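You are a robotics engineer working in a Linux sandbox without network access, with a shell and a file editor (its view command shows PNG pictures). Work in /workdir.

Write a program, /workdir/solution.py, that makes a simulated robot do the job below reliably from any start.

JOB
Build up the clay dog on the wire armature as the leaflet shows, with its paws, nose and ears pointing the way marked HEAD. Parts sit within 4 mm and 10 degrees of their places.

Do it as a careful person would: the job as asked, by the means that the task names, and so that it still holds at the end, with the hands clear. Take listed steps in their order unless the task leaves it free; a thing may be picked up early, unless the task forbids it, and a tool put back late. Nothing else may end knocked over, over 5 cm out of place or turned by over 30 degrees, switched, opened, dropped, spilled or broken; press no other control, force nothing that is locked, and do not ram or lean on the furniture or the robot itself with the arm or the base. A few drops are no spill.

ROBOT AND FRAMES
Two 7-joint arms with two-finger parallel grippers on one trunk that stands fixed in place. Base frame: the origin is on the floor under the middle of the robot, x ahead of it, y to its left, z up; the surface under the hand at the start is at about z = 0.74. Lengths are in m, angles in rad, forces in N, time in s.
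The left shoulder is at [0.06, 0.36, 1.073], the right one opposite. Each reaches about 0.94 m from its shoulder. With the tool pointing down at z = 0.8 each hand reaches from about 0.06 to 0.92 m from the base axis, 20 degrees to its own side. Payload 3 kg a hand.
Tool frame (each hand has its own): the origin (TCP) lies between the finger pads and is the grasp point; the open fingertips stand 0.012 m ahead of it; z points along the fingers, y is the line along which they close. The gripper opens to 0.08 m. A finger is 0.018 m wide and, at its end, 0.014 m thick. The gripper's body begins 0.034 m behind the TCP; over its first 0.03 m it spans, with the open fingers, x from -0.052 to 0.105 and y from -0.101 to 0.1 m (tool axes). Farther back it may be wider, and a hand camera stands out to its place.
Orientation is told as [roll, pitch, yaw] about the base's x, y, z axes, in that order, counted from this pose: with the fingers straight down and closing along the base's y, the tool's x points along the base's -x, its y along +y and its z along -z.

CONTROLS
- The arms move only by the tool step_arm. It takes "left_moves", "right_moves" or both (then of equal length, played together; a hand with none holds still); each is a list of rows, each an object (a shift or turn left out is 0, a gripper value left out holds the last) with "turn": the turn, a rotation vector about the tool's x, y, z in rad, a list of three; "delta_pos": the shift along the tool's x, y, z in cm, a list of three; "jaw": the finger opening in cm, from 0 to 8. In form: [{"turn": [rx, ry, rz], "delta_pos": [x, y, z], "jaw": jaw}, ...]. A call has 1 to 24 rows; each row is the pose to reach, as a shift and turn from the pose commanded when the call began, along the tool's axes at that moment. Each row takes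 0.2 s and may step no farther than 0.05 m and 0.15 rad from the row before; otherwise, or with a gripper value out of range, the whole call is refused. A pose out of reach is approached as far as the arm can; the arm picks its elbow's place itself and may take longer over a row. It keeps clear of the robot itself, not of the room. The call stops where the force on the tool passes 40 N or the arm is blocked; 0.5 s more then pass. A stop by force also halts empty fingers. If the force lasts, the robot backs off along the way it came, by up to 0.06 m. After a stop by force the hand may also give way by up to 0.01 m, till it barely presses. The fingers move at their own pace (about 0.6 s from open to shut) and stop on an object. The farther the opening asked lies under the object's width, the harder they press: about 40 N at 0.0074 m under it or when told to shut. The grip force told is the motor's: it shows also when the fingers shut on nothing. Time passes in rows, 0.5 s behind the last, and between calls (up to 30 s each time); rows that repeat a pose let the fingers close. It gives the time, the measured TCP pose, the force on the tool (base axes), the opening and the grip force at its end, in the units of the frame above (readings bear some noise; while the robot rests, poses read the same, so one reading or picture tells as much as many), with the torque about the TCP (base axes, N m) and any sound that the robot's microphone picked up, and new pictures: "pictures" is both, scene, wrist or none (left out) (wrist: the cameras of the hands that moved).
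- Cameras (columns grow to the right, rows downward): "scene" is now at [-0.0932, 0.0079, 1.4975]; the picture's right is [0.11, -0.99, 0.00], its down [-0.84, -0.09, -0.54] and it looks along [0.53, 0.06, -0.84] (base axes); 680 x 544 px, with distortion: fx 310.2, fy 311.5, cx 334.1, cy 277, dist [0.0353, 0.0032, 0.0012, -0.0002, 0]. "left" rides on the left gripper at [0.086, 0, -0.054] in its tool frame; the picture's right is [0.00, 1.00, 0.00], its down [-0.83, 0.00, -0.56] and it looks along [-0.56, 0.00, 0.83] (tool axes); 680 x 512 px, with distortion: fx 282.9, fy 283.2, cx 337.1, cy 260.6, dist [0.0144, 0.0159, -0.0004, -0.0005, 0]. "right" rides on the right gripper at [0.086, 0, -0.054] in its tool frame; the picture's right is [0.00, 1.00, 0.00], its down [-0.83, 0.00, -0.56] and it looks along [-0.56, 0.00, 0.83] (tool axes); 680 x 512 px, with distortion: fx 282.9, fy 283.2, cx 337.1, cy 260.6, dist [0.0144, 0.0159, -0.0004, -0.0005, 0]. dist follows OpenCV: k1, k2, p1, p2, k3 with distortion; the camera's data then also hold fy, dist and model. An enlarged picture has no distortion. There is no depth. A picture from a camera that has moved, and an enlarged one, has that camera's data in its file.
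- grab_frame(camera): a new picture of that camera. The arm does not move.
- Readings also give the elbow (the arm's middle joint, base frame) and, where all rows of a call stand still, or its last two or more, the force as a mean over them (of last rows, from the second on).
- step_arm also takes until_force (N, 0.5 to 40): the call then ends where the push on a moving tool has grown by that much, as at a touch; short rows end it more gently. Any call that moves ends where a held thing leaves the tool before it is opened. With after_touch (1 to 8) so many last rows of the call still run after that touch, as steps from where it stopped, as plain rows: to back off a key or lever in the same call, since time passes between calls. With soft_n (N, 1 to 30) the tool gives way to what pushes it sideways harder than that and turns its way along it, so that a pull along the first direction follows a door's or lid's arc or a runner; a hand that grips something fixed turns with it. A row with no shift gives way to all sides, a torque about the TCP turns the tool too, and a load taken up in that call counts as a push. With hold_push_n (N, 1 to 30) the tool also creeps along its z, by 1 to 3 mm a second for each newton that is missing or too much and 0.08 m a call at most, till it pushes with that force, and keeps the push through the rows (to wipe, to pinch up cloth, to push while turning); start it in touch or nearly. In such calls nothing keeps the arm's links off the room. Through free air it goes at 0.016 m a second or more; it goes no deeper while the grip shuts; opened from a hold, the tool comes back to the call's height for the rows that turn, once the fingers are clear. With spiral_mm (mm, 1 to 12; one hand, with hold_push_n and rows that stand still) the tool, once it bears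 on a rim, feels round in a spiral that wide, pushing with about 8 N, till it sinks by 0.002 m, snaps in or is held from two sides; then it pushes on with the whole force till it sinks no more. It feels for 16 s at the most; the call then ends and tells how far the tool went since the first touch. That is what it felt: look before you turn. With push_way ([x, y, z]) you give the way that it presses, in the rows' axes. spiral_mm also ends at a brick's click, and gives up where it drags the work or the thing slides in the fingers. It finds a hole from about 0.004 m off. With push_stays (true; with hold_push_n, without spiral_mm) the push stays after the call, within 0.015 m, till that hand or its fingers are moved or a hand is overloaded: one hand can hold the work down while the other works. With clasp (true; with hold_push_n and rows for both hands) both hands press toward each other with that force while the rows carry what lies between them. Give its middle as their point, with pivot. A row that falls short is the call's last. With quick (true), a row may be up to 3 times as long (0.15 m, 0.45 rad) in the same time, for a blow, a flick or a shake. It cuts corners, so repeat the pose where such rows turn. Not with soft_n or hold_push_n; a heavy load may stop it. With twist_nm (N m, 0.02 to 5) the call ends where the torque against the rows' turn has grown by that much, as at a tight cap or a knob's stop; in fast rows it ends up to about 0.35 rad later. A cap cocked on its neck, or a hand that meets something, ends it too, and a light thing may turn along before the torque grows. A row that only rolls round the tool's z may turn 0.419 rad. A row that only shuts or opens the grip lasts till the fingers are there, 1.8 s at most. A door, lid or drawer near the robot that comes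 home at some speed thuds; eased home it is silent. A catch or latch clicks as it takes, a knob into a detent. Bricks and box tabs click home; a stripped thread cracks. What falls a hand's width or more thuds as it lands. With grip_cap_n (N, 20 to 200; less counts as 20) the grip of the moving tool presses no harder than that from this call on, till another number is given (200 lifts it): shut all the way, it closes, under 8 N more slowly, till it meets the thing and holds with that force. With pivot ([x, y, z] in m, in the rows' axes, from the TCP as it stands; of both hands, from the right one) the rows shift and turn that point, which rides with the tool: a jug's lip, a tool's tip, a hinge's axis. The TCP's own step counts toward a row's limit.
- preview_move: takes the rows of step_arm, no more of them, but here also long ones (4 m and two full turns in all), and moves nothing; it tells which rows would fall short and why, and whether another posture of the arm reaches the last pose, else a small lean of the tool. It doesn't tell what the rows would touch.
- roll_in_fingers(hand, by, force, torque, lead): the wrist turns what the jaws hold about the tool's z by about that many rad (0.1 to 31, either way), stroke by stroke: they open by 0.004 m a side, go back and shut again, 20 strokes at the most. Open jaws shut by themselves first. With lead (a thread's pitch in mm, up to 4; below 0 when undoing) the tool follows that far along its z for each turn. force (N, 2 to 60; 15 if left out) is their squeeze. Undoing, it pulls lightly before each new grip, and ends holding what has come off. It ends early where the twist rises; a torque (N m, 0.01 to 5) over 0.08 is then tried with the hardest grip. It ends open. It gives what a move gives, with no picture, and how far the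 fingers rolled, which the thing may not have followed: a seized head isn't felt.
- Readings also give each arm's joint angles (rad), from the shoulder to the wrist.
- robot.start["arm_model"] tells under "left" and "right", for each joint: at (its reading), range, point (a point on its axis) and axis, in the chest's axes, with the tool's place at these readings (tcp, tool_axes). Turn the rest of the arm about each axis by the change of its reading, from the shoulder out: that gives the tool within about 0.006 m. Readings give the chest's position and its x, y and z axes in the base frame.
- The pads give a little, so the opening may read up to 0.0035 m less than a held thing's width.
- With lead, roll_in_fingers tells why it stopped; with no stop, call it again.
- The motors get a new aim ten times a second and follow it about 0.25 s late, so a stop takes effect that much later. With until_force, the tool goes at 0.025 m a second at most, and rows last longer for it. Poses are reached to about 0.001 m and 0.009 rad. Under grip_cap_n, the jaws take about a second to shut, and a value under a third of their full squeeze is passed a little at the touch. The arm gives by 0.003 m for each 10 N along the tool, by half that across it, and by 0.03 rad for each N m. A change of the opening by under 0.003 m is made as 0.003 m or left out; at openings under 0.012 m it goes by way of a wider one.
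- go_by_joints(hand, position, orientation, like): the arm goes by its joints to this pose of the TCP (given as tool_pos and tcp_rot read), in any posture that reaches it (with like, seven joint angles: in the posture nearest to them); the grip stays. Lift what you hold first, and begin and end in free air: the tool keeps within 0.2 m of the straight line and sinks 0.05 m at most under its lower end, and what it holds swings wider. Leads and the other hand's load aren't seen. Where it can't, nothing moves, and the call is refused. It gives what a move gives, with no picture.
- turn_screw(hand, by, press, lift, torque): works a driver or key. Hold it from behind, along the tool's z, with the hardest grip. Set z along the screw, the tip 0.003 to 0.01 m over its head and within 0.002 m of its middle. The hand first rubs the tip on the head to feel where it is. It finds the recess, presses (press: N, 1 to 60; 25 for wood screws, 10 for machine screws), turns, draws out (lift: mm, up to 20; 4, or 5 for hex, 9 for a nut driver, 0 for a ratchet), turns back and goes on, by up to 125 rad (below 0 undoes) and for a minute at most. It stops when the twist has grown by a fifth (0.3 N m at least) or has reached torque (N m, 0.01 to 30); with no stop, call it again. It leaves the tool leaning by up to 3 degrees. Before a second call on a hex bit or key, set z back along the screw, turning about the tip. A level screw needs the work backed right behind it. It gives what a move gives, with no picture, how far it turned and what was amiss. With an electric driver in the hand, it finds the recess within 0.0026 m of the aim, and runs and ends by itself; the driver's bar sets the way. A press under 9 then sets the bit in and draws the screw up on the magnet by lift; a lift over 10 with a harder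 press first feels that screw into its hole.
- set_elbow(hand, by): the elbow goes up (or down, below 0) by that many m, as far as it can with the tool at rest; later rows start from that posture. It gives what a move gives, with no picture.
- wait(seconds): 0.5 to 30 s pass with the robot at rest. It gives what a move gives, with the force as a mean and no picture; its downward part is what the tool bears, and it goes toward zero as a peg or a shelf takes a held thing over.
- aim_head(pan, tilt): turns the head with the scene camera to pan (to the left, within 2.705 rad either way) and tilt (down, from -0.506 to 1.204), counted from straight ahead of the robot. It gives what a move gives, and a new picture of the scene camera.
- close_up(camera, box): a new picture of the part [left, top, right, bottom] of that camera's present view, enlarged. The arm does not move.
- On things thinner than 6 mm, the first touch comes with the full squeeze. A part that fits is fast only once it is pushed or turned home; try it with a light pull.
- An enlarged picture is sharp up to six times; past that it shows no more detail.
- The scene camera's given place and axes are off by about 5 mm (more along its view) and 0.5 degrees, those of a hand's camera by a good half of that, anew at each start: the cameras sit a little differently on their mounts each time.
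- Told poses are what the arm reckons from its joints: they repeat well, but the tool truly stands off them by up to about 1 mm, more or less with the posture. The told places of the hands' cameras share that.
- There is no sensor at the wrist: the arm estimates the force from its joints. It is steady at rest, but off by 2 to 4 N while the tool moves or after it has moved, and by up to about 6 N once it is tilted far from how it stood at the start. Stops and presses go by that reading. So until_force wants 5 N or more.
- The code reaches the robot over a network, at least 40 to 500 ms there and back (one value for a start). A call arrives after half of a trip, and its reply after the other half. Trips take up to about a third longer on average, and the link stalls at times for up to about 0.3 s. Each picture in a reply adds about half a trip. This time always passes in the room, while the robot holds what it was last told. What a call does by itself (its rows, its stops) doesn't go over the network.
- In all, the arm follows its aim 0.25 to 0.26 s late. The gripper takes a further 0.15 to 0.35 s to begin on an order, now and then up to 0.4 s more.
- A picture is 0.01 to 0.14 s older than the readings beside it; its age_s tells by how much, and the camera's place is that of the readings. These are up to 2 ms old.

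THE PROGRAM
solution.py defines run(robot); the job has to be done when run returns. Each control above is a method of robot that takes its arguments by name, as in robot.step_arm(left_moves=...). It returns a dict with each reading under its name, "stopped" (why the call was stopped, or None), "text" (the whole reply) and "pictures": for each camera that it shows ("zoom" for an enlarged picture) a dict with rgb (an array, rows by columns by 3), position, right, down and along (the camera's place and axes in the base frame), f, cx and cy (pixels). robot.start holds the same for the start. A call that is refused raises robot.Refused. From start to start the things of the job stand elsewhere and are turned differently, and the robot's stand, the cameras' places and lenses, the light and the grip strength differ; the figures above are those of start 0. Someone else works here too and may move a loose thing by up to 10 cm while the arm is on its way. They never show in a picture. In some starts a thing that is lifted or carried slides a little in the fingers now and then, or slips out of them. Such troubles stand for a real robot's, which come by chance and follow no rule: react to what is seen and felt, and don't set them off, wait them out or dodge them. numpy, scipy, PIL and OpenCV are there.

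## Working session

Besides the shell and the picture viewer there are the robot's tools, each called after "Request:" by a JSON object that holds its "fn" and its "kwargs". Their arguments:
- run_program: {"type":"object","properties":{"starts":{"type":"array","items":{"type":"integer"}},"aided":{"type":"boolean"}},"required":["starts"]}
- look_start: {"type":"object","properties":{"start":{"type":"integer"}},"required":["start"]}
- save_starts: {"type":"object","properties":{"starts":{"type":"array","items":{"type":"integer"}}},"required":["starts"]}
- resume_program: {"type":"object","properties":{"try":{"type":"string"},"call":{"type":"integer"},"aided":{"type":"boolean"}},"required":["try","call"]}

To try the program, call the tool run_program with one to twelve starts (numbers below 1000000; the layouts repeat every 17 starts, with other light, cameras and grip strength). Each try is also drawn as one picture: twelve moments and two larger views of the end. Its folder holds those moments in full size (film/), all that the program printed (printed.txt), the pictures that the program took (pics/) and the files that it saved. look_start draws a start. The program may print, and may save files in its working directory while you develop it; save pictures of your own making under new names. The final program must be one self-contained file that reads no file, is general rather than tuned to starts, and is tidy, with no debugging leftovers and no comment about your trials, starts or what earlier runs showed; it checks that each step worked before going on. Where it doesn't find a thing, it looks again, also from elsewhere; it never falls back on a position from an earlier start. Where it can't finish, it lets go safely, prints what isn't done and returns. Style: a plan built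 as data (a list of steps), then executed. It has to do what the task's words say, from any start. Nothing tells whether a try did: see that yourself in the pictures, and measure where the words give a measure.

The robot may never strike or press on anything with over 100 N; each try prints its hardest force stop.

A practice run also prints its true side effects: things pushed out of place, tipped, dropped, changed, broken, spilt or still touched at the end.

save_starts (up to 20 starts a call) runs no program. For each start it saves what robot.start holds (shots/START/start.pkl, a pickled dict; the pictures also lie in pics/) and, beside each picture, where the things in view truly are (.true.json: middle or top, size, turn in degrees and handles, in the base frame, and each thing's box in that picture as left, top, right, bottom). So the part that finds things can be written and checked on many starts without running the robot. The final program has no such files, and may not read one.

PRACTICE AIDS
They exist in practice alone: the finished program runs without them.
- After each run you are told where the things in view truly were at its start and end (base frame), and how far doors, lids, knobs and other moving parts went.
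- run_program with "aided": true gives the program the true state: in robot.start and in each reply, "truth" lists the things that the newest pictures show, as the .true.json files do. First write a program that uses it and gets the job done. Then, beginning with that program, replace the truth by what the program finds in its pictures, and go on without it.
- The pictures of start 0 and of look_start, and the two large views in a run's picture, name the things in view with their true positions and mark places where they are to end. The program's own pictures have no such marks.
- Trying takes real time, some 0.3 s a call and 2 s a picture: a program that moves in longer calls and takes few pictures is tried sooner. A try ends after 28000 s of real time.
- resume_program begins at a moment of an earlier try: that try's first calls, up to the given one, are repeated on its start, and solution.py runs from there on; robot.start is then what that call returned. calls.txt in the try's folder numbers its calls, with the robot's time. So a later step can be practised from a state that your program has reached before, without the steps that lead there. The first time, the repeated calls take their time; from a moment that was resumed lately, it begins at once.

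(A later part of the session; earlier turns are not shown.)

```bash
cd /workdir && sed -n 420,880p solution.py
```

```text
         156  48  38  45  48  48  52  57  60  64  67  72  76  76  74  70  66  61  59  60  63  61  59  59  56
         201  19  19  26  32  35  40  47  54  62  70  72  73  72  68  62  58  53  50  45  41  36  33  29  24
         223   6   7  14  20  25  31  39  46  53  62  66  69  69  65  59  55  49  42  37  32  27  24  19  13
         268  -5  -3   1   4   8  15  22  28  36  43  47  51  53  51  47  42  35  28  22  16  10   5  -1  -3
         290 -19 -19 -16 -11  -6   3  12  20  28  34  38  42  43  41  37  33  27  19  10   2  -5 -10 -14 -17"""),
}


def loft(levels, reach, axis="z"):
    """The corners of each slice, and the normals of the faces below, between and above the slices."""
    count = reach.shape[1]
    ways = circle(count)
    lines = np.linalg.inv(np.stack([ways, np.roll(ways, -1, 0)], 1))
    flat = (lines @ np.stack([reach, np.roll(reach, -1, 1)], -1)[..., None])[..., 0]
    corners = np.dstack([flat, np.tile(levels[:, None], count)])
    slopes = -np.diff(reach, axis=0) / np.diff(levels)[:, None]
    walls = unit(np.dstack([np.tile(ways, (len(slopes), 1, 1)), slopes]))
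    normals = np.concatenate([np.tile(-UP, (1, count, 1)), walls, np.tile(UP, (1, count, 1))])
    order = [2, 0, 1] if axis == "x" else [0, 1, 2]
    return corners[..., order], normals[..., order]


class Shape:
    """The mesh of a part, with points on its skin and its centre of mass."""

    def __init__(self, name):
        axis, pegs, table = MODELS[name]
        rows = np.array(table.split(), float).reshape(-1, 25) / 1e4
        lofts = [loft(rows[:, 0], rows[:, 1:], axis)]
        for x, y, bottom, top, radius, sides in pegs:
            reach = np.tile(radius + circle(sides) @ [x, y], (2, 1))
            lofts.append(loft(np.array([bottom, top]) / 1e3, reach / 1e3))
        self.name, self.bands = name, []
        edges, faces, quads, quad_normals, first = [], [], [], [], 0
        for corners, normals in lofts:
            index = first + np.arange(corners.size // 3).reshape(corners.shape[:2])
            first += index.size
            self.bands += [index[level:level + 2].ravel() for level in range(len(index) - 1)]
            edges += [np.dstack([index[:-1], index[1:]]), np.dstack([np.roll(index, 1, 1), index])]
            faces += [np.dstack([normals[1:-1], np.roll(normals[1:-1], -1, 1)]),
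                      np.dstack([normals[:-1], normals[1:]])]
            rings = np.pad(corners, ((1, 1), (0, 0), (0, 0)), "edge")
            rings[[0, -1]] = rings[[0, -1]].mean(1, keepdims=True)
            before = np.roll(rings, 1, 1)
            quads.append(np.stack([before[:-1], rings[:-1], rings[1:], before[1:]], 2).reshape(-1, 4, 3))
            quad_normals.append(normals.reshape(-1, 3))
        self.vertices = np.vstack([corners.reshape(-1, 3) for corners, _ in lofts])
        self.edges = np.vstack([pairs.reshape(-1, 2) for pairs in edges])
        self.faces = np.vstack([pairs.reshape(-1, 2, 3) for pairs in faces])
        quads = np.vstack(quads)
        u, v = grid(np.linspace(0, 1, 40), np.linspace(0, 1, 16)).reshape(-1, 2).T
        skin = (np.c_[(1 - u) * (1 - v), u * (1 - v), u * v, (1 - u) * v] @ quads).reshape(-1, 3)
        kept = thinned(skin, 0.0015)
        self.skin, self.normals = skin[kept], np.vstack(quad_normals)[kept // len(u)]
        triangles = np.vstack([quads[:, :3], quads[:, [0, 2, 3]]])
        volumes = np.linalg.det(triangles) / 6
        self.volume, self.centre = volumes.sum(), volumes @ triangles.sum(1) / 4 / volumes.sum()
        self.radius = np.linalg.norm(self.vertices - self.centre, axis=1).max()
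        self.hull = self.vertices[ConvexHull(self.vertices).vertices] - self.centre
        ways = grid(*[np.arange(-15, 16, dtype=np.float32)] * 3)
        self.tips = self.hull[np.stack([(sheet @ self.hull.T).argmax(-1) for sheet in ways])]

    def farthest(self, ways):
        """The points that lie farthest out in these directions, counted from the centre."""
        index = (15 * ways + 15.5).astype(np.int8)
        return self.tips[index[..., 0], index[..., 1], index[..., 2]]

    @cached_property
    def rests(self):
        """The rotations in which the part rests on a table, each with the tilt that makes it fall."""
        ups = np.vstack([-ConvexHull(self.hull).equations[:, :3], sphere(1500)])
        heights = -(ups @ self.hull.T).min(1)
        lower = [(ups[heights < height - 1e-5] @ up).max(initial=0) for up, height in zip(ups, heights)]
        firmness = np.arccos(np.minimum(lower, 1)) / 2
        firm = np.flatnonzero(firmness > 0.165)
        return [(righting(ups[index]), firmness[index]) for index in firm[thinned(ups[firm] + 0.1, 0.2)]]

    def resting(self, rotation, spot):
        """The pose with that rotation in which the part lies on the spot."""
        return pose(rotation, spot - (self.hull @ rotation[2]).min() * UP - rotation @ self.centre)

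    def outline(self, picture, frame, spacing=0.0012):
        """Points along the outline in a picture: their places, their pixels and the outward normals."""
        sight = apply(inverse(frame), picture.eye) - self.vertices[self.edges[:, 0]]
        sides = (self.faces @ sight[..., None])[..., 0]
        rim = np.flatnonzero(sides.prod(1) < 0)
        corners, depth = picture.project(apply(frame, self.vertices))
        scale = picture.focal / depth.mean()
        runs = corners[self.edges[rim, 1]] - corners[self.edges[rim, 0]]
        lengths = np.r_[0, np.cumsum(np.linalg.norm(runs, axis=1))] / scale
        spots = np.arange(spacing / 2, lengths[-1], spacing)
        which, share = np.divmod(np.interp(spots, lengths, np.arange(len(lengths))), 1)
        edge, runs = rim[which.astype(int)], unit(runs[which.astype(int)])
        start, end = self.vertices[self.edges[edge].T]
        points = apply(frame, start + share[:, None] * (end - start))
        pixels, normals = picture.project(points)[0], runs[:, ::-1] * [1, -1]
        outward = unit((np.abs(sides[edge, ::-1, None]) * self.faces[edge]).sum(1)) @ frame[:3, :3].T
        normals *= np.sign(((picture.project(points + 1e-4 * outward)[0] - pixels) * normals).sum(1))[:, None]
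        zoom = 1 / (0.00025 * scale)
        origin = corners.min(0) - 6 / zoom
        canvas = np.zeros(((corners.max(0) - origin) * zoom + 7).astype(int)[::-1], np.uint8)
        self.draw(canvas, (corners - origin) * zoom)
        column, row = np.round((pixels - origin) * zoom + 2 * normals).astype(int).T
        outer = canvas[row, column] == 0
        return points[outer], pixels[outer], normals[outer]

    def draw(self, canvas, corners):
        corners = np.round(np.clip(corners, -1e4, 1e4) * 16).astype(np.int32)
        for band in self.bands:
            cv2.fillConvexPoly(canvas, cv2.convexHull(corners[band]), 1, shift=4)


class Part:
    """A clay part and where it is."""

    def __init__(self, shape, frame, match=1.0):
        self.shape, self.frame, self.match = shape, frame, match
        self.centre, self.skin = apply(frame, shape.centre), apply(frame, shape.skin)


# ---------------------------------------------------------------------------------------- pictures

class Camera:
    """A hand camera: its lens, the error of its mount and the colour in which it shows the table."""

    def __init__(self, shot):
        self.focal, self.centre = shot["f"], np.array([shot["cx"], shot["cy"]])
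        self.size = np.array(shot["rgb"].shape[1::-1])
        self.mount = np.zeros(6)
        self.table_colour = self.redness = None

    def box(self, target, radius, fingers):
        """The part of the view around a ball that is given in the tool frame."""
        local = (target - CAMERA_AT) @ CAMERA_AXES
        middle = self.centre + self.focal * local[:2] / local[2]
        room = np.array([self.size[0], self.size[1] if fingers else self.centre[1] + 0.24 * self.focal])
        half = np.clip(radius * self.focal * np.linalg.norm(local) / local[2] ** 2, 43, room[1] / 2)
        span = np.minimum(2 * half * self.size / self.size[1], room)
        corner = np.clip(middle - span / 2, 0, room - span)
        return [int(value) for value in (*corner, *(corner + span))]

    def learn_colour(self, pictures):
        pixels = np.vstack([cv2.blur(picture.rgb, (5, 5))[::8, ::8].reshape(-1, 3) for picture in pictures])
        green = pixels[:, 1] / (pixels[:, 0] + 1.0 * pixels[:, 2] + 5)
        self.table_colour = np.median(pixels[green > np.percentile(green, 75)], 0)
        self.redness = float(self.table_colour[0] / self.table_colour[2])


class Picture:
    """An enlarged picture. "screen" is the pose and opening of a hand that may hide things in it."""

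    def __init__(self, shot, camera, screen=None):
        self.rgb, self.camera, self.screen = shot["rgb"], camera, screen
        axes = np.stack([shot["right"], shot["down"], shot["along"]], 1)
        self.told = pose(turn(turn_vector(axes)), shot["position"])
        self.focal, self.centre = shot["f"], np.array([shot["cx"], shot["cy"]]) - 0.5
        self.size = np.array(self.rgb.shape[1::-1])
        self.holder, self.blind = np.eye(4), np.zeros(self.rgb.shape[:2], bool)
        self.place()

    def place(self, shift=np.zeros(3)):
        mount = self.camera.mount
        self.frame = pose(position=shift) @ self.told @ pose(turn(mount[:3]), mount[3:])
        self.eye, self.shift = self.frame[:3, 3], shift

    @cached_property
    def clay(self):
        """Above zero on clay, brass and wood, below it on all else. Red is guessed where it is burnt out."""
        red, green, blue = cv2.split(self.rgb.astype(np.float32))
        table = self.camera.table_colour
        guess = green * np.float32(1.55 * table[0] / table[1]) + 70 * (green > 245)
        red = np.where(red > 245, np.maximum(red, guess), red).astype(np.float32)
        return cv2.GaussianBlur(red - 1.8 * self.camera.redness * blue, (0, 0), 0.8).round().astype(np.int16)

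    @cached_property
    def ground(self):
        """1 on the table, 2 on a mat, else 0."""
        colours = cv2.blur(self.rgb, (5, 5))
        red, green, blue = cv2.split(colours / np.float32(self.camera.table_colour))
        grey = (red + blue) / (2 * green + 0.01)
        mat = (grey < 1.3) & (blue > 0.93 * red) & (green < 1.7)
        plain = (blue > 0.8 * red) & (green > 0.25) & (colours[..., 1] < 245)
        return np.where(grey < 1.12, 1, 2 * mat).astype(np.uint8) * plain

    @cached_property
    def gap(self):
        """The distance in pixels to the rim of what may be clay, below zero within it."""
        mask = ((self.clay > 2) | self.blind).astype(np.uint8)
        outside, inside = (cv2.distanceTransform(side, cv2.DIST_L2, 3) for side in (1 - mask, mask))
        return (outside - inside).clip(-1000, 1000).astype(np.float16)

    def silhouette(self, points):
        """The pixels that a convex thing with these points covers."""
        (pixels, depth), mask = self.project(points), np.zeros(self.blind.shape, np.uint8)
        if (depth > 0.03).sum() > 2:
            cv2.fillConvexPoly(mask, cv2.convexHull(pixels[depth > 0.03].astype(np.int32)), 1)
        return mask > 0

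    def project(self, points):
        local = (points - self.eye) @ self.frame[:3, :3]
        depth = np.maximum(local[..., 2], 0.01)
        return self.centre + self.focal * local[..., :2] / depth[..., None], depth

    def shows(self, pixels, border=4):
        return ((pixels > border) & (pixels < self.size - 1 - border)).all(-1)

    def sample(self, image, pixels):
        pixels = pixels.astype(np.float32)
        return cv2.remap(image, pixels[..., 0], pixels[..., 1], cv2.INTER_LINEAR, None, cv2.BORDER_REPLICATE)

    def nearest(self, image, pixels):
        index = np.clip(pixels + 0.5, 0, self.size - 1).astype(np.int32)
        return image[index[..., 1], index[..., 0]]

    def sight_planes(self, pixels, normals):
        """Normals, in the camera's axes, of the planes of sight through lines in the picture."""
        return unit(np.c_[normals, -(normals * (pixels - self.centre)).sum(1) / self.focal])


# ---------------------------------------------------------------------------------------- armature

def peaks(scores):
    """For each row the place of its top, to a fraction of a column, and its height (0: at an end)."""
    rows, top = np.arange(len(scores)), np.clip(scores.argmax(1), 1, scores.shape[1] - 2)
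    before, height, after = scores[rows, top - 1], scores[rows, top], scores[rows, top + 1]
    shift = np.clip(0.5 * (before - after) / np.minimum(before - 2 * height + after, -1e-6), -1, 1)
    return top + shift, height * (height >= np.maximum(before, after))


def share_of_views(pictures, points, test):
    """For each point the share of the pictures showing it in which test(picture) holds there."""
    passed, shown = np.zeros((2,) + points.shape[:-1])
    for picture in pictures:
        pixels = picture.project(points)[0]
        visible = picture.shows(pixels)
        shown += visible
        passed += visible & picture.nearest(test(picture), pixels)
    return passed / np.maximum(shown, 2)


def find_board(pictures):
    """The rough pose of the board, or None."""
    cells = grid(*map(np.arange, *AREA, [0.004] * 2), [BOARD_TOP])[:, :, 0]
    wood = share_of_views(pictures, cells, lambda picture: picture.clay > 2)
    best, board = 0.45, None
    for angle in np.radians(np.arange(0, 180, 3)):
        beyond = (np.abs(grid(*[np.arange(-42, 43) * 0.004] * 2) @ turn_z(angle)[:2, :2]) - BOARD[0, :2]).max(2)
        inside, around = beyond < 0, (beyond > 0) & (beyond < 0.015)
        score = cv2.filter2D(wood, -1, inside / inside.sum() - 0.5 * around / around.sum())
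        if score.max() > best:
            best, board = score.max(), pose(turn_z(angle), cells[np.unravel_index(score.argmax(), score.shape)])
    return board


def armature_lines(picture, frame, reach, with_wires):
    """Points on the board's far edges and on the wires, with the planes of sight where they are seen."""
    offsets = np.arange(-reach - 0.003, reach + 0.0031, 0.0002)
    eye, found = apply(inverse(frame), picture.eye), [np.zeros((0, 6))]
    lines = [(end, start, False) for start, end in zip(BOARD, np.roll(BOARD, -1, 0))
             if np.cross(end - start, eye - start)[2] > 0]
    lines += [(foot, foot + WIRE_TOP * UP, True) for foot in WIRES if with_wires]
    for start, end, is_wire in lines:
        points = np.linspace(start, end, 36)[1:-1]
        pixels, depth = picture.project(apply(frame, points))
        normals = unit(np.gradient(pixels, axis=0))[:, ::-1] * [1, -1]
        steps = normals * (picture.focal / depth)[:, None]
        spots = pixels[:, None] + offsets[:, None] * steps[:, None]
        usable = picture.shows(spots).all(1)
        if not usable.any():
            continue
        if is_wire:
            light = ndimage.gaussian_filter1d(picture.sample(picture.rgb, spots).max(2) + 0.0, 2.5)
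            beside = np.minimum(light[:, :-30], light[:, 30:])
            scores = ndimage.uniform_filter1d((beside - light[:, 15:-15]) / (beside + 10), 11)
            for other, width in [(foot, 0.006) for foot in WIRES if (foot != start).any()] + [(POST, 0.018)]:
                usable &= np.abs((points - eye) @ unit(np.cross(other - eye, UP))) > width
        else:
            scores = -ndimage.gaussian_filter1d(picture.sample(picture.rgb, spots)[..., 0] / 6, 3, order=1)[:, 15:-15]
        column, strength = peaks(scores)
        seen = pixels + (0.0002 * column - reach)[:, None] * steps
        found.append(np.hstack([points, picture.sight_planes(seen, normals)])[usable & (strength > 0.3)])
    return np.hsplit(np.vstack(found), 2)


def fit_armature(pictures, frame, reaches=(0.012, 0.007, 0.004, 0.002, 0.002)):
    """Fits the armature's pose and the cameras' mounts. Gives the pose and the count of points that agree."""
    cameras = list(dict.fromkeys(picture.camera for picture in pictures))
    state = np.concatenate([np.zeros(3)] + [camera.mount for camera in cameras] + [np.zeros(3)] * len(pictures))
    spread = np.r_[[1] * 3, np.tile(np.repeat([0.005, 0.003], 3), len(cameras)), [0.0005] * 3 * len(pictures)]
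    mounts, shifts = state[3:3 + 6 * len(cameras)].reshape(-1, 6), state[3 + 6 * len(cameras):].reshape(-1, 3)
    for reach in reaches:
        lines = [armature_lines(picture, frame, reach, reach < 0.005) for picture in pictures]
        for softness in (reach / 2, reach / 5, reach / 8):
            hessian, gradient, agreeing = np.diag(spread ** -2.0), state / spread ** 2, 0
            for index, (picture, (points, planes)) in enumerate(zip(pictures, lines)):
                points, normals = apply(frame, points), planes @ picture.frame[:3, :3].T
                local = apply(inverse(picture.frame), points)
                errors, rates = (local * planes).sum(1), np.zeros((len(points), len(state)))
                mount, shift = 3 + 6 * cameras.index(picture.camera), 3 + mounts.size + 3 * index
                rates[:, :3] = np.c_[normals[:, :2], np.cross(points - frame[:3, 3], normals)[:, 2]]
                rates[:, mount:mount + 6] = -np.c_[np.cross(local, planes), planes]
                rates[:, shift:shift + 3] = -normals
                weighted = rates.T / (1 + (errors / softness) ** 2) / 0.0004 ** 2
                hessian, gradient = hessian + weighted @ rates, gradient + weighted @ errors
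                agreeing += (np.abs(errors) < 0.0005).sum()
            state -= np.linalg.solve(hessian, gradient)
            frame = pose(turn_z(state[2]) @ frame[:3, :3], frame[:3, 3] + [*state[:2], 0])
            state[:3] = 0
            for picture, shift in zip(pictures, shifts):
                picture.camera.mount = mounts[cameras.index(picture.camera)].copy()
                picture.place(shift)
    return frame, agreeing


def find_armature(pictures):
    """The armature's pose, or None. The hind wires stand farther from the middle than the front ones."""
    board = find_board(pictures)
    if board is None:
        return None
    board = fit_armature(pictures, board, (0.012, 0.007))[0]
    ways = [board, board @ pose(turn_z(np.pi))]
    wires = [sum((armature_lines(picture, way, 0.003, True)[0][:, 2] > 0).sum() for picture in pictures)
             for way in ways]
    return fit_armature(pictures, ways[int(np.argmax(wires))], (0.004, 0.002, 0.002))[0]


# ------------------------------------------------------------------------------------ finding parts

def in_sight(picture, points, pixels):
    visible = picture.shows(pixels, 6) & ~picture.nearest(picture.blind, pixels)
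    return visible & ~hidden(points, picture.eye, *picture.screen) if picture.screen else visible


def is_there(part, picture):
    """Whether nearly all that should be in sight of a part looks like clay."""
    points = apply(part.frame, part.shape.skin - 0.002 * part.shape.normals)
    pixels = picture.project(points)[0]
    clay = picture.nearest(picture.clay, pixels[in_sight(picture, points, pixels)])
    return (clay < 0).sum() < 0.15 * len(clay) + 20


def outline_edges(shape, picture, frame, reach, on_clay):
    """The outline points for which an edge is found, the planes of sight through those edges, and
    the counts of points in sight and of points where there is plainly no clay.

    An edge is where the clay's colour ends or, with on_clay, any step in colour."""
    points, pixels, normals = shape.outline(picture, frame)
    visible = in_sight(picture, points, pixels)
    if not visible.any():
        return np.zeros((0, 3)), np.zeros((0, 3)), 0, 0
    points, pixels, normals = points[visible], pixels[visible], normals[visible]
    scale = picture.focal / picture.project(points)[1].mean()
    steps = np.arange(-int(reach * scale) - 6, int(reach * scale) + 7)
    spots, along = pixels[:, None] + steps[:, None] * normals[:, None], normals[:, None, ::-1] * [1.2, -1.2]
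    colours = sum(picture.sample(picture.rgb, spots + side * along) / 3 for side in (-1, 0, 1))
    slopes = ndimage.gaussian_filter1d(colours, 1.4, axis=1, order=1)[:, 4:-4]
    clay = picture.sample(picture.clay, spots)
    drops = slopes @ [-1, 0, 1.2 * picture.camera.redness] * (clay[:, 8:] < 0.3 * clay[:, :-8])
    if on_clay:
        drops = np.maximum(drops, 0.4 * np.linalg.norm(slopes, axis=2))
    column, strength = peaks(drops * (clay[:, :-8] > 2) * np.exp(-(steps[4:-4] / steps[-1]) ** 2))
    edges = pixels + (column + steps[4])[:, None] * normals
    planes = picture.sight_planes(edges, normals) @ picture.frame[:3, :3].T
    empty = picture.nearest(picture.clay, pixels - 0.0012 * scale * normals) < 0
    return points[strength > 1.5], planes[strength > 1.5], len(points), empty.sum()


def fit_part(shape, pictures, frame, reaches=(0.005, 0.003, 0.002, 0.001, 0.001),
             spread=(0.3, 0.3, 0.3, 0.01, 0.01, 0.01), on_clay=False):
    """Fits a part's outline to the pictures. The frame is given in the pictures' holder.

    The state holds the part's turn and shift, a shift of all pictures and one of each picture."""
    spread = np.r_[spread, [0.0007] * 3, [0.0004] * 3 * len(pictures)]
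    state, centred = np.zeros(len(spread)), frame @ pose(position=shape.centre)
    back = pose(position=-shape.centre)
    for reach in reaches:
        hessian, gradient, agreeing, count = np.diag(spread ** -2.0), state / spread ** 2, 0, 0
        for index, picture in enumerate(pictures):
            own = slice(9 + 3 * index, 12 + 3 * index)
            holder = pose(position=-state[6:9] - state[own]) @ picture.holder
            middle = holder @ centred @ pose(turn(state[:3]), state[3:6])
            points, planes, seen, empty = outline_edges(shape, picture, middle @ back, reach, on_clay)
            errors, local = ((points - picture.eye) * planes).sum(1), planes @ middle[:3, :3]
            rates = np.zeros((len(errors), len(state)))
            rates[:, :9] = np.c_[np.cross(apply(inverse(middle), points), local), local, -planes]
            rates[:, own] = -planes
            weighted = rates.T / (1 + (3 * errors / reach) ** 2) / 0.0005 ** 2
            hessian, gradient = hessian + weighted @ rates, gradient + weighted @ errors
            agreeing, count = agreeing + np.exp(-(errors / 0.0006) ** 2).sum() - empty, count + seen
        state -= np.linalg.solve(hessian, gradient)
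    return Part(shape, centred @ pose(turn(state[:3]), state[3:6]) @ back, agreeing / max(count, 20))


def best_fit(shape, pictures, frames, **options):
    return max((fit_part(shape, pictures, frame, **options) for frame in frames), key=lambda part: part.match)


def spun(shape, frame):
    """A pose turned to all sides about the part's own axis, for some parts look much alike from two sides."""
    about = pose(position=shape.centre)
    return frame @ about @ pose(turn_z(np.arange(8) * np.pi / 4)) @ inverse(about)


def rough_fits(shape, pictures, seed, ground):
    """Tries a part in all orientations at a spot. Gives the best few poses, each with its misfit."""
    rotations = (turn_z(np.arange(14) * np.pi / 7)[:, None] @ righting(sphere(56))).reshape(-1, 3, 3)
    centres = np.tile(seed, (len(rotations), 1))
    centres[:, 2] = ground.at(seed) - (shape.farthest(-rotations[:, 2]) * rotations[:, 2]).sum(1)
    ways = np.vstack([circle(12) @ righting(unit(picture.eye - seed))[:2] for picture in pictures])
    for softness, keep in [(0.01, 784), (0.006, 150), (0.004, 60), (0.002, 40), (0.0015, 25), (0.0025, 25)]:
        arms = shape.farthest(ways @ rotations) @ np.swapaxes(rotations, 1, 2)
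        errors = []
        for picture, points in zip(pictures, np.split(centres[:, None] + arms, len(pictures), 1)):
            pixels, depth = picture.project(points)
            errors.append(picture.nearest(picture.gap, pixels) * depth / picture.focal)
        errors = np.hstack(errors)
        misfit = (np.minimum(np.abs(errors), 2 * softness) + np.clip(errors, 0, 4 * softness)).mean(1)
        kept = np.argsort(misfit)[:keep]
        rates = np.dstack([np.cross(arms[kept], ways), np.tile(ways, (len(kept), 1, 1))])
        weighted = np.swapaxes(rates, 1, 2) / (1 + (errors[kept, None] / softness) ** 2)
        damping = np.diag([3e-4] * 3 + [1] * 3)
        change = -np.linalg.solve(weighted @ rates + damping, weighted @ errors[kept, :, None])[..., 0]
        rotations, centres = turn(change[:, :3]) @ rotations[kept], centres[kept] + change[:, 3:]
    fits = []
    for rotation, centre, value in zip(rotations, centres, misfit[kept]):
        if all(np.sum(rotation * frame[:3, :3]) < 2.8 for _, _, frame in fits):
            fits.append((value, shape, pose(rotation, centre - rotation @ shape.centre)))
    return fits[:5]


def best_views(pictures, points, count=7):
    """The pictures that show the points best, from directions far apart."""
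    middle, chosen = points.mean(0), []
    options = [(picture, unit(picture.eye - middle)) for picture in pictures
               if picture.shows(picture.project(points)[0]).mean() > 0.97
               and picture.nearest(picture.blind, picture.project(points)[0]).mean() < 0.3]
    while options and len(chosen) < count:
        merits = [picture.focal / picture.project(middle)[1]
                  * min([np.linalg.norm(way - other) for _, other in chosen] + [0.7]) for picture, way in options]
        chosen.append(options.pop(int(np.argmax(merits))))
    return [picture for picture, _ in chosen]


def recognise(lump, pictures, shapes, ground):
    """The part that best explains a lump of cubes, or a piece of it; None if no part does."""
    volume, views, best = len(lump) * 0.003 ** 3, best_views(pictures, lump), None
    shapes = [shape for shape in shapes if shape.volume < 1.1 * volume]
    if len(views) < 2 or not shapes:
        return None
    pieces = [lump[np.linalg.norm(lump - spot, axis=1) < 0.03].mean(0) for spot in lump[thinned(lump, 0.03)]]
    for seeds in ([lump.mean(0)], np.array(pieces)[thinned(np.array(pieces) * [1, 1, 0], 0.015)]):
        fits = [fit for seed in seeds for shape in shapes for fit in rough_fits(shape, views, seed, ground)]
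        fits.sort(key=lambda fit: fit[0])
        for rank, (misfit, shape, frame) in enumerate(fits):
            if rank < 5 or misfit < 1.4 * fits[0][0] and all(shape is not fit[1] for fit in fits[:rank]):
                part = fit_part(shape, views, frame)
                if best is None or part.match > best.match:
                    best = part
        if best.match > 0.55:
            break
    return best if best.match > 0.4 else None
```

```bash
cd /workdir && sed -n 880,1330p solution.py
```

```text
    return best if best.match > 0.4 else None


def lumps(cubes):
    """Groups of cubes that touch, the largest last."""
    if not len(cubes):
        return []
    index = tuple(np.round((cubes - cubes.min(0)) / 0.003).astype(int).T)
    filled = np.zeros(np.max(index, 1) + 1, bool)
    filled[index] = True
    labels = ndimage.label(filled)[0][index]
    return sorted((cubes[labels == label] for label in np.unique(labels)), key=len)


def apart_from(part, cubes):
    """The cubes that are neither in a part nor close beside, over or under it."""
    return cubes[cKDTree(part.skin[:, :2]).query(cubes[:, :2], distance_upper_bound=0.005)[0] > 0.005]


# ------------------------------------------------------------------------------------------- scene

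class Relief:
    """A map of heights in cells of 1 mm."""

    def __init__(self, heights):
        self.heights, self.wider = heights, {}

    @classmethod
    def level(cls, height):
        return cls(np.full(np.round(1000 * (AREA[1] - AREA[0])).astype(int), height, np.float32))

    def cells(self, points):
        index = (1000 * (points[..., :2] - AREA[0]) + 0.5).astype(np.int32)
        return index[..., 0].clip(0, len(self.heights) - 1), index[..., 1].clip(0, self.heights.shape[1] - 1)

    def at(self, points):
        return self.heights[self.cells(points)]

    def plus(self, *clouds):
        heights = self.heights.copy()
        for points in clouds:
            np.maximum.at(heights, self.cells(points), points[:, 2].astype(np.float32))
        return Relief(heights)

    def fill(self, corners, height):
        cv2.fillConvexPoly(self.heights, cv2.convexHull(np.stack(self.cells(corners)[::-1], 1)), height)
        self.wider.clear()

    def widened(self, margin):
        if margin not in self.wider:
            self.wider[margin] = Relief(cv2.dilate(self.heights, disc(1000 * margin)))
        return self.wider[margin]

    def hides(self, target, eye):
        """Whether something stands between the eye and the surroundings of the target."""
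        ray = target + np.outer(np.arange(0.045, 0.4, 0.004), unit(eye - target))
        return (self.at(ray) > ray[:, 2]).sum() > 2

    def touches(self, centres, radii):
        """For each set of balls, whether one of them reaches down into the relief."""
        spots = centres[:, :, None] + radii[:, None, None] * sphere(300)[140:]
        return (self.widened(0.006).at(spots) > spots[..., 2]).any((1, 2))


def armature_blocks(margin=0.0):
    """Points on the bottom and top of each wire and of each piece of the post."""
    blocks = [(foot, 0.0013, 0.0013, 0, WIRE_TOP) for foot in WIRES] + [(POST, *block) for block in POST_BLOCKS]
    return [foot + grid(np.linspace(-1, 1, 20) * (x + margin), np.linspace(-1, 1, 20) * (y + margin),
                        [bottom - margin, top + margin]).reshape(-1, 3) for foot, x, y, bottom, top in blocks]


def prism(corners, top):
    return np.array([[*corner, height] for corner in corners for height in np.linspace(TABLE, top, 9)])


def dog_skin(shapes, steps):
    """Points on the parts of these steps when they are in place, in the armature's frame."""
    return np.vstack([shapes[step.part].skin + np.array(seat) / 1000 for step in steps for seat in step.seats])


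class Scene:
    """What is known of the table: the fixed things, the loose parts and the parts already built in."""

    def __init__(self, pictures, armature, shapes):
        self.armature, self.shapes = armature, shapes
        self.loose, self.built, self.strays, self.screens = [], [], np.zeros((0, 3)), []
        self.ground = Relief.level(TABLE)
        cells = grid(*map(np.arange, *AREA, [0.003] * 2), [TABLE + 0.006])[:, :, 0]
        table, mat, clay = (share_of_views(pictures, cells, test) for test in (
            lambda picture: picture.ground == 1, lambda picture: picture.ground == 2, lambda picture: picture.clay > 2))

        def patches(mask, core=True):
            labels, count = ndimage.label(ndimage.binary_opening(mask, np.ones((5, 5))))
            return [cells[(labels == label) & core][:, :2].astype(np.float32) for label in range(1, count + 1)]
        self.edge = cv2.convexHull(max(patches(table + mat + clay > 0.7), key=len))
        for patch in patches(mat > 0.5):
            middle, size, angle = cv2.minAreaRect(patch)
            if min(size) > 0.06 and self.room(middle) > 0:
                corners = cv2.boxPoints((middle, (size[0] + 0.005, size[1] + 0.005), angle))
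                self.ground.fill(corners, MAT_TOP)
                self.screens += [prism(side, MAT_TOP) for side in zip(corners, np.roll(corners, 1, 0))]
        self.ground.fill(apply(armature, BOARD), BOARD_TOP)
        covered = (table + mat < 0.2) & (self.ground.widened(0.01).at(cells) < BOARD_TOP - 0.001)
        for patch in patches(covered, ndimage.binary_opening(covered & (clay < 0.5), np.ones((2, 2)))):
            patch = patch[[max(self.room(spot), self.room(spot - [0.2, 0])) > 0.012 for spot in patch]]
            if len(patch) > 150:
                self.add_tall(cv2.convexHull(patch[patch[:, 0] < patch[:, 0].min() + 0.22])[:, 0])

    def add_tall(self, corners):
        """Adds a tall thing with that footprint. The leaflet and the plaster cast are known by their width."""
        front = unit(min(np.roll(corners, -1, 0) - corners, key=lambda side: side[1]))
        axes = turn_z(np.arctan2(front[1], front[0]))
        along, depth = (corners @ axes[:2, :2]).T
        foot = along[depth < depth.min() + 0.02]
        if abs(np.ptp(foot) - PLINTH[0]) < 0.015:
            top = pose(axes, axes @ [foot.min() + np.ptp(foot) / 2, depth.min() + PLINTH[1] / 2, TABLE + PLINTH[2]])
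            cast = Relief.level(TABLE).plus(*[apply(top, dog_skin(self.shapes, PLAN) * [way, 1, 1]) for way in (1, -1)])
            self.ground.fill(corners, top[2, 3])
            self.ground = Relief(np.maximum(self.ground.heights, cast.widened(0.005).heights))
        else:
            lean = LEAFLET_LEAN * (abs(np.ptp(foot) - LEAFLET_WIDTH) < 0.07)
            for height in np.arange(0, TALLEST - TABLE - 0.025, 0.01):
                self.ground.fill(corners + lean * height * axes[:2, 1], TABLE + 0.03 + height)
        self.screens.append(prism(corners, TALLEST))

    def room(self, spot):
        """How far a spot lies within the table's edge."""
        return cv2.pointPolygonTest(self.edge, (float(spot[0]), float(spot[1])), True)

    def askew(self, frame):
        """By how much a pose is turned away from HEAD."""
        return heading(inverse(self.armature) @ frame)

    def called(self, name):
        return [part for part in self.loose if part.shape.name == name]

    def relief(self, without=None):
        """The heights of everything, with one loose part left out."""
        skins = [part.skin for part in self.loose + self.built if part is not without]
        return self.ground.plus(self.strays, apply(self.armature, np.vstack(armature_blocks())), *skins)

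    def free_spots(self, place, count=4):
        """Level spots within easy reach where the part from a place could be set down, the roomiest first."""
        heights = place.relief.widened(0.003).heights[::5, ::5]
        cells = np.dstack([AREA[0] + 0.005 * grid(*map(np.arange, heights.shape)), heights])
        level = ndimage.distance_transform_edt(ndimage.morphological_gradient(heights, 3) < 0.001) * 0.005
        clear = ndimage.distance_transform_edt(heights < MAT_TOP + 0.012) * 0.005
        aside = (np.abs(cells[..., :2] - [0.46, 0]) - [0.1, 0.3]).clip(0).sum(2)
        merit = np.minimum(clear, 0.13) - 0.3 * aside - 0.02 * (heights > TABLE + 0.005)
        usable = (level > place.shape.radius + 0.01) & (heights < MAT_TOP + 0.001) & (aside < 0.25)
        spots = []
        for spot in cells[usable][np.argsort(-merit[usable])]:
            if self.room(spot) > 0.08 and all(np.linalg.norm(spot - other) > 0.12 for other in spots):
                spots.append(spot)
                if len(spots) == count:
                    break
        return spots

    def mark_blind(self, picture, target=None):
        """Marks in a picture what the fixed things and the dog may hide, of all or of a target."""
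        blocks = [apply(self.armature, block) for block in armature_blocks(0.002)]
        for points in self.screens + blocks + [part.skin for part in self.built]:
            if target is None or (points.mean(0) - target)[:2] @ unit((picture.eye - target)[:2]) > 0.008:
                picture.blind |= picture.silhouette(points)
        picture.blind &= picture.ground != 1

    def carve(self, pictures, low, high):
        """The small cubes off the board, between two corners, that look like clay in all the pictures."""
        cells = grid(*map(np.arange, low, high, [0.003] * 2), [0]).reshape(-1, 3)
        cells[:, 2] = self.ground.widened(0.003).at(cells)
        cells = cells[cells[:, 2] < BOARD_TOP - 0.001].astype(np.float32)
        found = []
        for height in np.arange(TABLE + 0.003, TABLE + 0.095, 0.003):
            cubes = cells[cells[:, 2] < height - 0.002] * [1, 1, 0] + height * UP
            free, clay = np.zeros((2, len(cubes)), int)
            for picture in pictures:
                pixels, depth = picture.project(cubes)
                shown = picture.shows(pixels)
                free += shown & (picture.nearest(picture.gap, pixels) * depth > 0.001 * picture.focal)
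                clay += shown & (picture.nearest(picture.clay, pixels) > 2)
                cubes, free, clay = cubes[free < 2], free[free < 2], clay[free < 2]
            found.append(cubes[clay >= 3 + 5 * free])
        return np.vstack(found)

    def unexplained(self, pictures, cubes):
        """The cubes that look like clay where neither a known part nor the board or the table's rim shows."""
        cubes = cubes[[self.room(cube) > 0.008 for cube in cubes]]
        board, votes = prism(apply(self.armature, BOARD)[:, :2], BOARD_TOP), np.zeros(len(cubes))
        for picture in pictures:
            known = (picture.blind | picture.silhouette(board)).astype(np.uint8)
            for part in self.loose:
                part.shape.draw(known, picture.project(apply(part.frame, part.shape.vertices))[0])
            pixels, depth = picture.project(cubes)
            apart = picture.nearest(cv2.distanceTransform(1 - known, cv2.DIST_L2, 3), pixels) * depth / picture.focal
            votes += picture.shows(pixels) & (picture.nearest(picture.clay, pixels) > 2) & (apart > 0.002)
        return cubes[votes >= 2]

    def survey(self, pictures, low, high, target=None):
        """Finds anew the loose parts between two corners, and the pins and whatever else is there."""
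        def within(points):
            return ((points[..., :2] > low) & (points[..., :2] < high)).all(-1)
        for picture in pictures:
            self.mark_blind(picture, target)
        cubes = self.carve(pictures, low - 0.03, high + 0.03)
        self.loose = [part for part in self.loose if not within(part.centre)]
        for part in self.loose:
            cubes = apart_from(part, cubes)
        pending, rest = lumps(cubes), np.zeros((0, 3))
        while pending:
            lump = pending.pop()
            part = recognise(lump, pictures, self.shapes.values(), self.ground) if within(lump).any() else None
            if part is None or len(apart_from(part, lump)) > 0.95 * len(lump):
                rest = np.vstack([rest, lump[within(lump)]])
            else:
                self.loose.append(part)
                pending += lumps(apart_from(part, lump))
        self.strays = np.vstack([self.strays[~within(self.strays)], self.unexplained(pictures, rest) + 0.001 * UP])


# ------------------------------------------------------------------------------------ choosing grips

Move = namedtuple("Move", "cost grip width opening start goal hand joints", defaults=[None, None])


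def hand_skin(boxes, spacing):
    """Rows of: a point on the hand, the normal there, and the way that it moves as the fingers open."""
    rows = []
    for low, high, finger in boxes:
        lines = [np.linspace(start, end, int((end - start) / spacing) + 2) for start, end in zip(low, high)]
        for axis in range(3):
            for side, level in ((-1, low[axis]), (1, high[axis])):
                face = grid(*lines[:axis], [level], *lines[axis + 1:]).reshape(-1, 3)
                rows.append(np.c_[face, np.tile([*side * np.eye(3)[axis], 0, finger / 2, 0], (len(face), 1))])
    return np.vstack(rows)


FINGER_SKIN, BODY_SKIN = hand_skin(HAND[:4], 0.004), hand_skin(HAND[4:], 0.009)
TWIST = 0.15
ROUGH_SKIN = np.vstack([FINGER_SKIN[::5], BODY_SKIN[::11]])
TOOL_AXES = np.concatenate([
    (turn_z(np.radians(np.arange(0, 360, step)))[:, None] @ turn([np.radians(roll), 0, 0])
     @ turn(np.outer(np.radians(np.arange(0, 360, 15)), [0, 1, 0])) @ POINTING_DOWN).reshape(-1, 3, 3)
    for roll, step in [(0, 7.5)] + [(side * roll, 15) for roll in range(15, 90, 15) for side in (-1, 1)]])


@lru_cache(maxsize=4000)
def contacts(shape, index):
    """The best grips on a part with these tool axes: tool poses in its frame, widths and costs.

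    A grip is good if the part gets no narrower between the pads when it slides or twists."""
    axes = TOOL_AXES[index]
    (x, y, z), normals = ((shape.skin - shape.centre) @ axes).T, shape.normals @ axes
    across, along = np.arange(x.min() - 0.006, x.max() + 0.006, 0.003), z.min() + np.arange(-0.012, 0.035, 0.003)
    pad_middles, means, overhang, cover = grid(across, along + 0.002), [], [], 0
    for side in (1, -1):
        on = side * normals[:, 1] > -0.1
        in_line, ahead = np.abs(x[on] - across[:, None]) < 0.009, z[on, None] - along
        weights = in_line * np.exp(side * y[on] / 0.0005)
        twisted = np.exp(side * TWIST * circle(6) @ [x, z] / 0.0005)
        values = np.vstack([np.ones(len(x)), side * y, x, z, x ** 2 + z ** 2, *normals.T[::2], twisted])[:, on]
        on_pad = (np.abs(ahead - 0.002) < 0.01).astype(float)
        sums = np.stack([weights @ (value[:, None] * on_pad) for value in values], 2)
        cover = cover + in_line * np.abs(normals[on, 1]) @ on_pad / 250
        means.append(sums[..., 1:] / (sums[..., :1] + 1e-90))
        overhang.append(0.0005 * np.log((weights @ (ahead < -0.008) + 1e-90) / (sums[..., 0] + 1e-90)))
    means = np.array(means)
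    depth, spot = means[..., 0], means[..., 1:3]
    width = (depth.sum(0) + 0.001).clip(0.001)
    slope = np.linalg.norm(means[..., 4:6], axis=-1).max(0)
    twist = (TWIST / 2 - 0.0005 * np.log(means[..., 6:] + 1e-90).sum(0).min(-1) / width / TWIST).clip(0, 1)
    near, far = ((width - cv2.erode(width, disc(cells))) / (0.006 * cells) for cells in (1, 2))
    wedge = np.maximum(near, np.linalg.norm(means[..., 4:6].mean(0), axis=-1))
    patch = np.sqrt(np.abs(means[..., 3] - (spot ** 2).sum(-1))).mean(0)
    off_pad = np.abs(spot.mean(0) - pad_middles).max(-1) / 0.0095
    lever = np.linalg.norm(spot.mean(0), axis=-1)
    cost = 10 * slope ** 2 + (twist / 0.125) ** 3 + np.minimum((wedge / 0.16) ** 3, 22 * wedge) + 12 * far ** 2
    cost += 2 * np.exp(-patch / 0.004) + 1.5 * off_pad ** 4 + 2.5 * (1 - np.minimum(cover, 1)) ** 2
    cost += 1.2e6 * shape.volume * lever + 150 * (width - 0.058).clip(0)
    usable = (slope < 0.5) & (twist < 0.3) & (off_pad < 0.9) & (width > 0.008) & (width < 0.072)
    usable &= np.max(overhang, 0) < 0.002
    points = np.dstack([pad_middles[..., 0], (depth[0] - depth[1]) / 2, pad_middles[..., 1] - 0.002])[usable]
    return points @ axes.T + shape.centre, width[usable], cost[usable]


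def alike(first, second):
    """Whether two grips put the fingers and the hand in much the same place."""
    return all(np.linalg.norm(apply(first, skin[:, :3]) - apply(second, skin[:, :3]), axis=1).max() < most
               for skin, most in ((FINGER_SKIN, 0.0045), (BODY_SKIN, 0.015)))


class Place:
    """A pose of a part among other things, to which the hand comes straight down.

    Where the hand cannot come low enough, the part may be let go up to "drop" above that pose. At a seat,
    the wire or peg enters when the part is still "entry" above it. Tool poses like the shunned ones,
    with which an attempt has failed, are avoided."""

    MARGINS = {0.0045: 0, 0.003: 0.7, 0.0015: 2.2}

    def __init__(self, shape, frame, relief, shunned=(), drop=0.0, entry=0.0):
        self.shape, self.frame, self.relief, self.drop, self.entry = shape, frame, relief, drop, entry
        self.shunned = [tool[:3, :3] for tool in shunned
                        if np.linalg.norm(tool[:3, 3] - apply(frame, shape.centre)) < shape.radius + 0.02]

    @cached_property
    def own(self):
        return Relief.level(0).plus(apply(self.frame, self.shape.skin))

    def awkwardness(self, axes):
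        """The cost of the hand's lean here, for tool axes in the part's frame. Atop the dog it may lie level."""
        axes = self.frame[:3, :3] @ axes
        _, roll, upright = axes[:, 2].T
        cost = 2.5 * (1 + upright) + 12 * roll ** 2
        for other in self.shunned:
            cost += 4 * ((axes * other).sum((1, 2)) > 2.85)
        flattest = 0.05 if self.entry and self.frame[2, 3] > 0.98 else -0.47
        return np.where((upright < flattest) & (np.abs(roll) < 0.43), cost, np.inf)

    def covered(self):
        """Whether something lies on the part."""
        skin = apply(self.frame, self.shape.skin)
        return (self.relief.at(skin) > np.maximum(skin[:, 2] + 0.004, MAT_TOP + 0.01)).mean() > 0.05

    def lift(self, relief, skin, axes, points, openings):
        """How much higher the hand would have to be for its skin to clear the relief by 2 mm."""
        rotation = self.frame[:3, :3] @ axes
        skin = skin[skin[:, 3:6] @ rotation[2] < -0.01]
        spots = apply(self.frame, points)[:, None] + skin[:, :3] @ rotation.T
        spots += openings[:, None, None] * (skin[:, 6:] @ rotation.T)
        return ((relief.at(spots) - spots[..., 2]).max(1) + 0.002).clip(0)

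    def judge(self, axes, points, widths, drop):
        """For grips with the same tool axes: their cost here, the opening needed and the drop."""
        result = np.tile([np.inf, 0, 0], (len(points), 1))
        needed = np.maximum(self.lift(self.relief.widened(0.0015), FINGER_SKIN, axes, points, widths),
                            self.lift(self.relief.widened(0.006), BODY_SKIN, axes, points, widths))
        live = (needed <= drop) & (self.lift(self.own.widened(0.003), BODY_SKIN, axes, points, widths) == 0)
        for margin, penalty in self.MARGINS.items():
            for extra in (0.003, 0.011):
                chosen = np.flatnonzero(live & (result[:, 0] > penalty + 250 * needed))
                openings = np.minimum(widths[chosen] + 2 * margin + extra, FULL_OPEN)
                fingers = (FINGER_SKIN, axes, points[chosen], openings)
                drops = np.maximum(needed[chosen], self.lift(self.relief.widened(margin), *fingers))
                costs = penalty + 250 * drops
                better = (drops <= drop) & (costs < result[chosen, 0])
                better &= self.lift(self.own.widened(margin), *fingers) == 0
                result[chosen[better]] = np.c_[costs, openings, drops][better]
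        return result.T

    def postures(self, arm, grips):
        """For each grip the posture at travel height from which the arm comes down, and the cost."""
        tools = self.frame @ grips
        clear, top = np.swapaxes(way_up(arm, tools), 0, 1)
        joints, strain = arm.best(tools)
        visited = []
        for goals, ease in ((clear, 0.1), (top, 0.1), (clear, 0.02), (tools, 0.02)):
            visited.append(joints)
            joints, there = arm.solve(goals, joints, 24, ease)
            smooth = (np.abs(joints - visited[-1]).max(1) < 1.5) & ~arm.cramped(joints)
            strain = np.where(smooth, np.maximum(strain, there), np.inf)
        strain[self.relief.touches(*arm.balls(joints))] = np.inf
        return visited[2], np.where(strain < 4.5, 0.5 * strain, np.inf)


class Anywhere(Place):
    """A way of lying on a bare table, at a spot that is still to be chosen."""

    BARE = Relief.level(TABLE)

    def __init__(self, shape, rotation, drop):
        super().__init__(shape, shape.resting(rotation, np.r_[AREA.mean(0), TABLE]), self.BARE, drop=drop)

    def postures(self, arm, grips):
        return np.zeros((len(grips), 7)), np.zeros(len(grips))


def find_move(arms, start, goal, limit):
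    """The cheapest move of a part from one place to the other; None if none costs less than the limit."""
    leans = start.awkwardness(TOOL_AXES) + goal.awkwardness(TOOL_AXES)
    best = None
    for batch in np.array_split(np.argsort(leans), len(leans) // 120):
        moves = []
        for index in batch[leans[batch] + 2 < limit]:
            axes, (points, widths, costs) = TOOL_AXES[index], contacts(start.shape, index)
            costs = costs + leans[index]
            least = costs.copy()
            for place, drop in ((goal, goal.drop), (start, 0)):
                drops = place.lift(place.relief.widened(0.0015), ROUGH_SKIN, axes, points, widths)
                least += np.where(drops <= drop, 250 * drops, np.inf)
            kept = np.argsort(least)[:min(20, (least + 1 < limit).sum())]
            if len(kept):
                points, widths = points[kept], widths[kept]
                here, openings, _ = start.judge(axes, points, widths, 0)
                costs = costs[kept] + here + goal.judge(axes, points, widths, goal.drop)[0]
                pick = costs.argmin()
                if costs[pick] + 0.5 < limit:
                    moves.append(Move(costs[pick], pose(axes, points[pick]), widths[pick], openings[pick], start, goal))
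        for hand, arm in arms.items() if moves else ():
            grips = np.array([move.grip for move in moves])
            joints, costs = start.postures(arm, grips)
            costs += goal.postures(arm, grips)[1] + [move.cost for move in moves]
            pick = costs.argmin()
            if costs[pick] < limit:
                limit, best = costs[pick], moves[pick]._replace(cost=costs[pick], hand=hand, joints=joints[pick])
    return best


def cheapest_move(arms, starts, goals, limit):
    best = None
    for start, goal in product(starts, goals):
        best = find_move(arms, start, goal, best.cost if best else limit) or best
    return best


def best_spot(arms, first, onward, goals, spots, limit):
    """Where and which way round to set a part down, for a move like the first one and one to a goal."""
    start, rest, shape = first.start, first.goal.frame[:3, :3], first.start.shape
    best, least = None, np.inf
    for index, spot in enumerate(sorted(spots, key=lambda spot: SIDE[first.hand] * spot[1] < -0.2)):
        for angle in heading(start.frame @ pose(rest.T)) + (np.array([0, 2, 1, 3]) + index / 2) * np.pi / 2:
            stage = Place(shape, shape.resting(turn_z(angle) @ rest, spot), start.relief, drop=first.goal.drop)
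            move = find_move(arms, start, stage, min(limit, first.cost + least))
            excess = move.cost - first.cost if move else np.inf
            if move and goals:
                second = cheapest_move(arms, [stage], goals, min(limit, onward.cost + least - excess))
                excess += second.cost - onward.cost if second else np.inf
            if excess < least:
                best, least = move, excess
            if least < 1.5 + 0.5 * index:
                return best
    return best


def find_staging(arms, start, goals, spots, limit, depth=1, rests=None, detours=()):
    """A move that sets a part down on a free spot, such that one of the goals can be reached after it
    is set down at most "depth" times. Without goals any way of lying will do.

    A way of lying costs extra if it is wobbly, or if earlier detours have led to it more than once."""
    shape, trials = start.shape, {}
    for rest, firmness in rests or shape.rests:
        repeats = sum(place.shape is shape and place.frame[2, :3] @ rest[2] > 0.98 for place in detours)
        trials[Anywhere(shape, rest, min(0.02 * firmness, 0.012))] = max(1 / firmness - 4, 0) + 8 * max(repeats - 1, 0)
    firsts = {trial: find_move(arms, start, trial, limit - extra) for trial, extra in trials.items()}
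    for remaining in range(depth, 0, -1):
        onward = {trial: cheapest_move(arms, [trial], goals, limit) for trial, extra in trials.items()
                  if firsts[trial] or remaining > 1 and not extra}
        ways = {trial: firsts[trial].cost + trials[trial] + (move.cost if move else 0)
                for trial, move in onward.items() if firsts[trial] and (move or not goals)}
        for trial in sorted(ways, key=ways.get)[:3]:
            move = best_spot(arms, firsts[trial], onward[trial], goals, spots, limit)
            if move:
```

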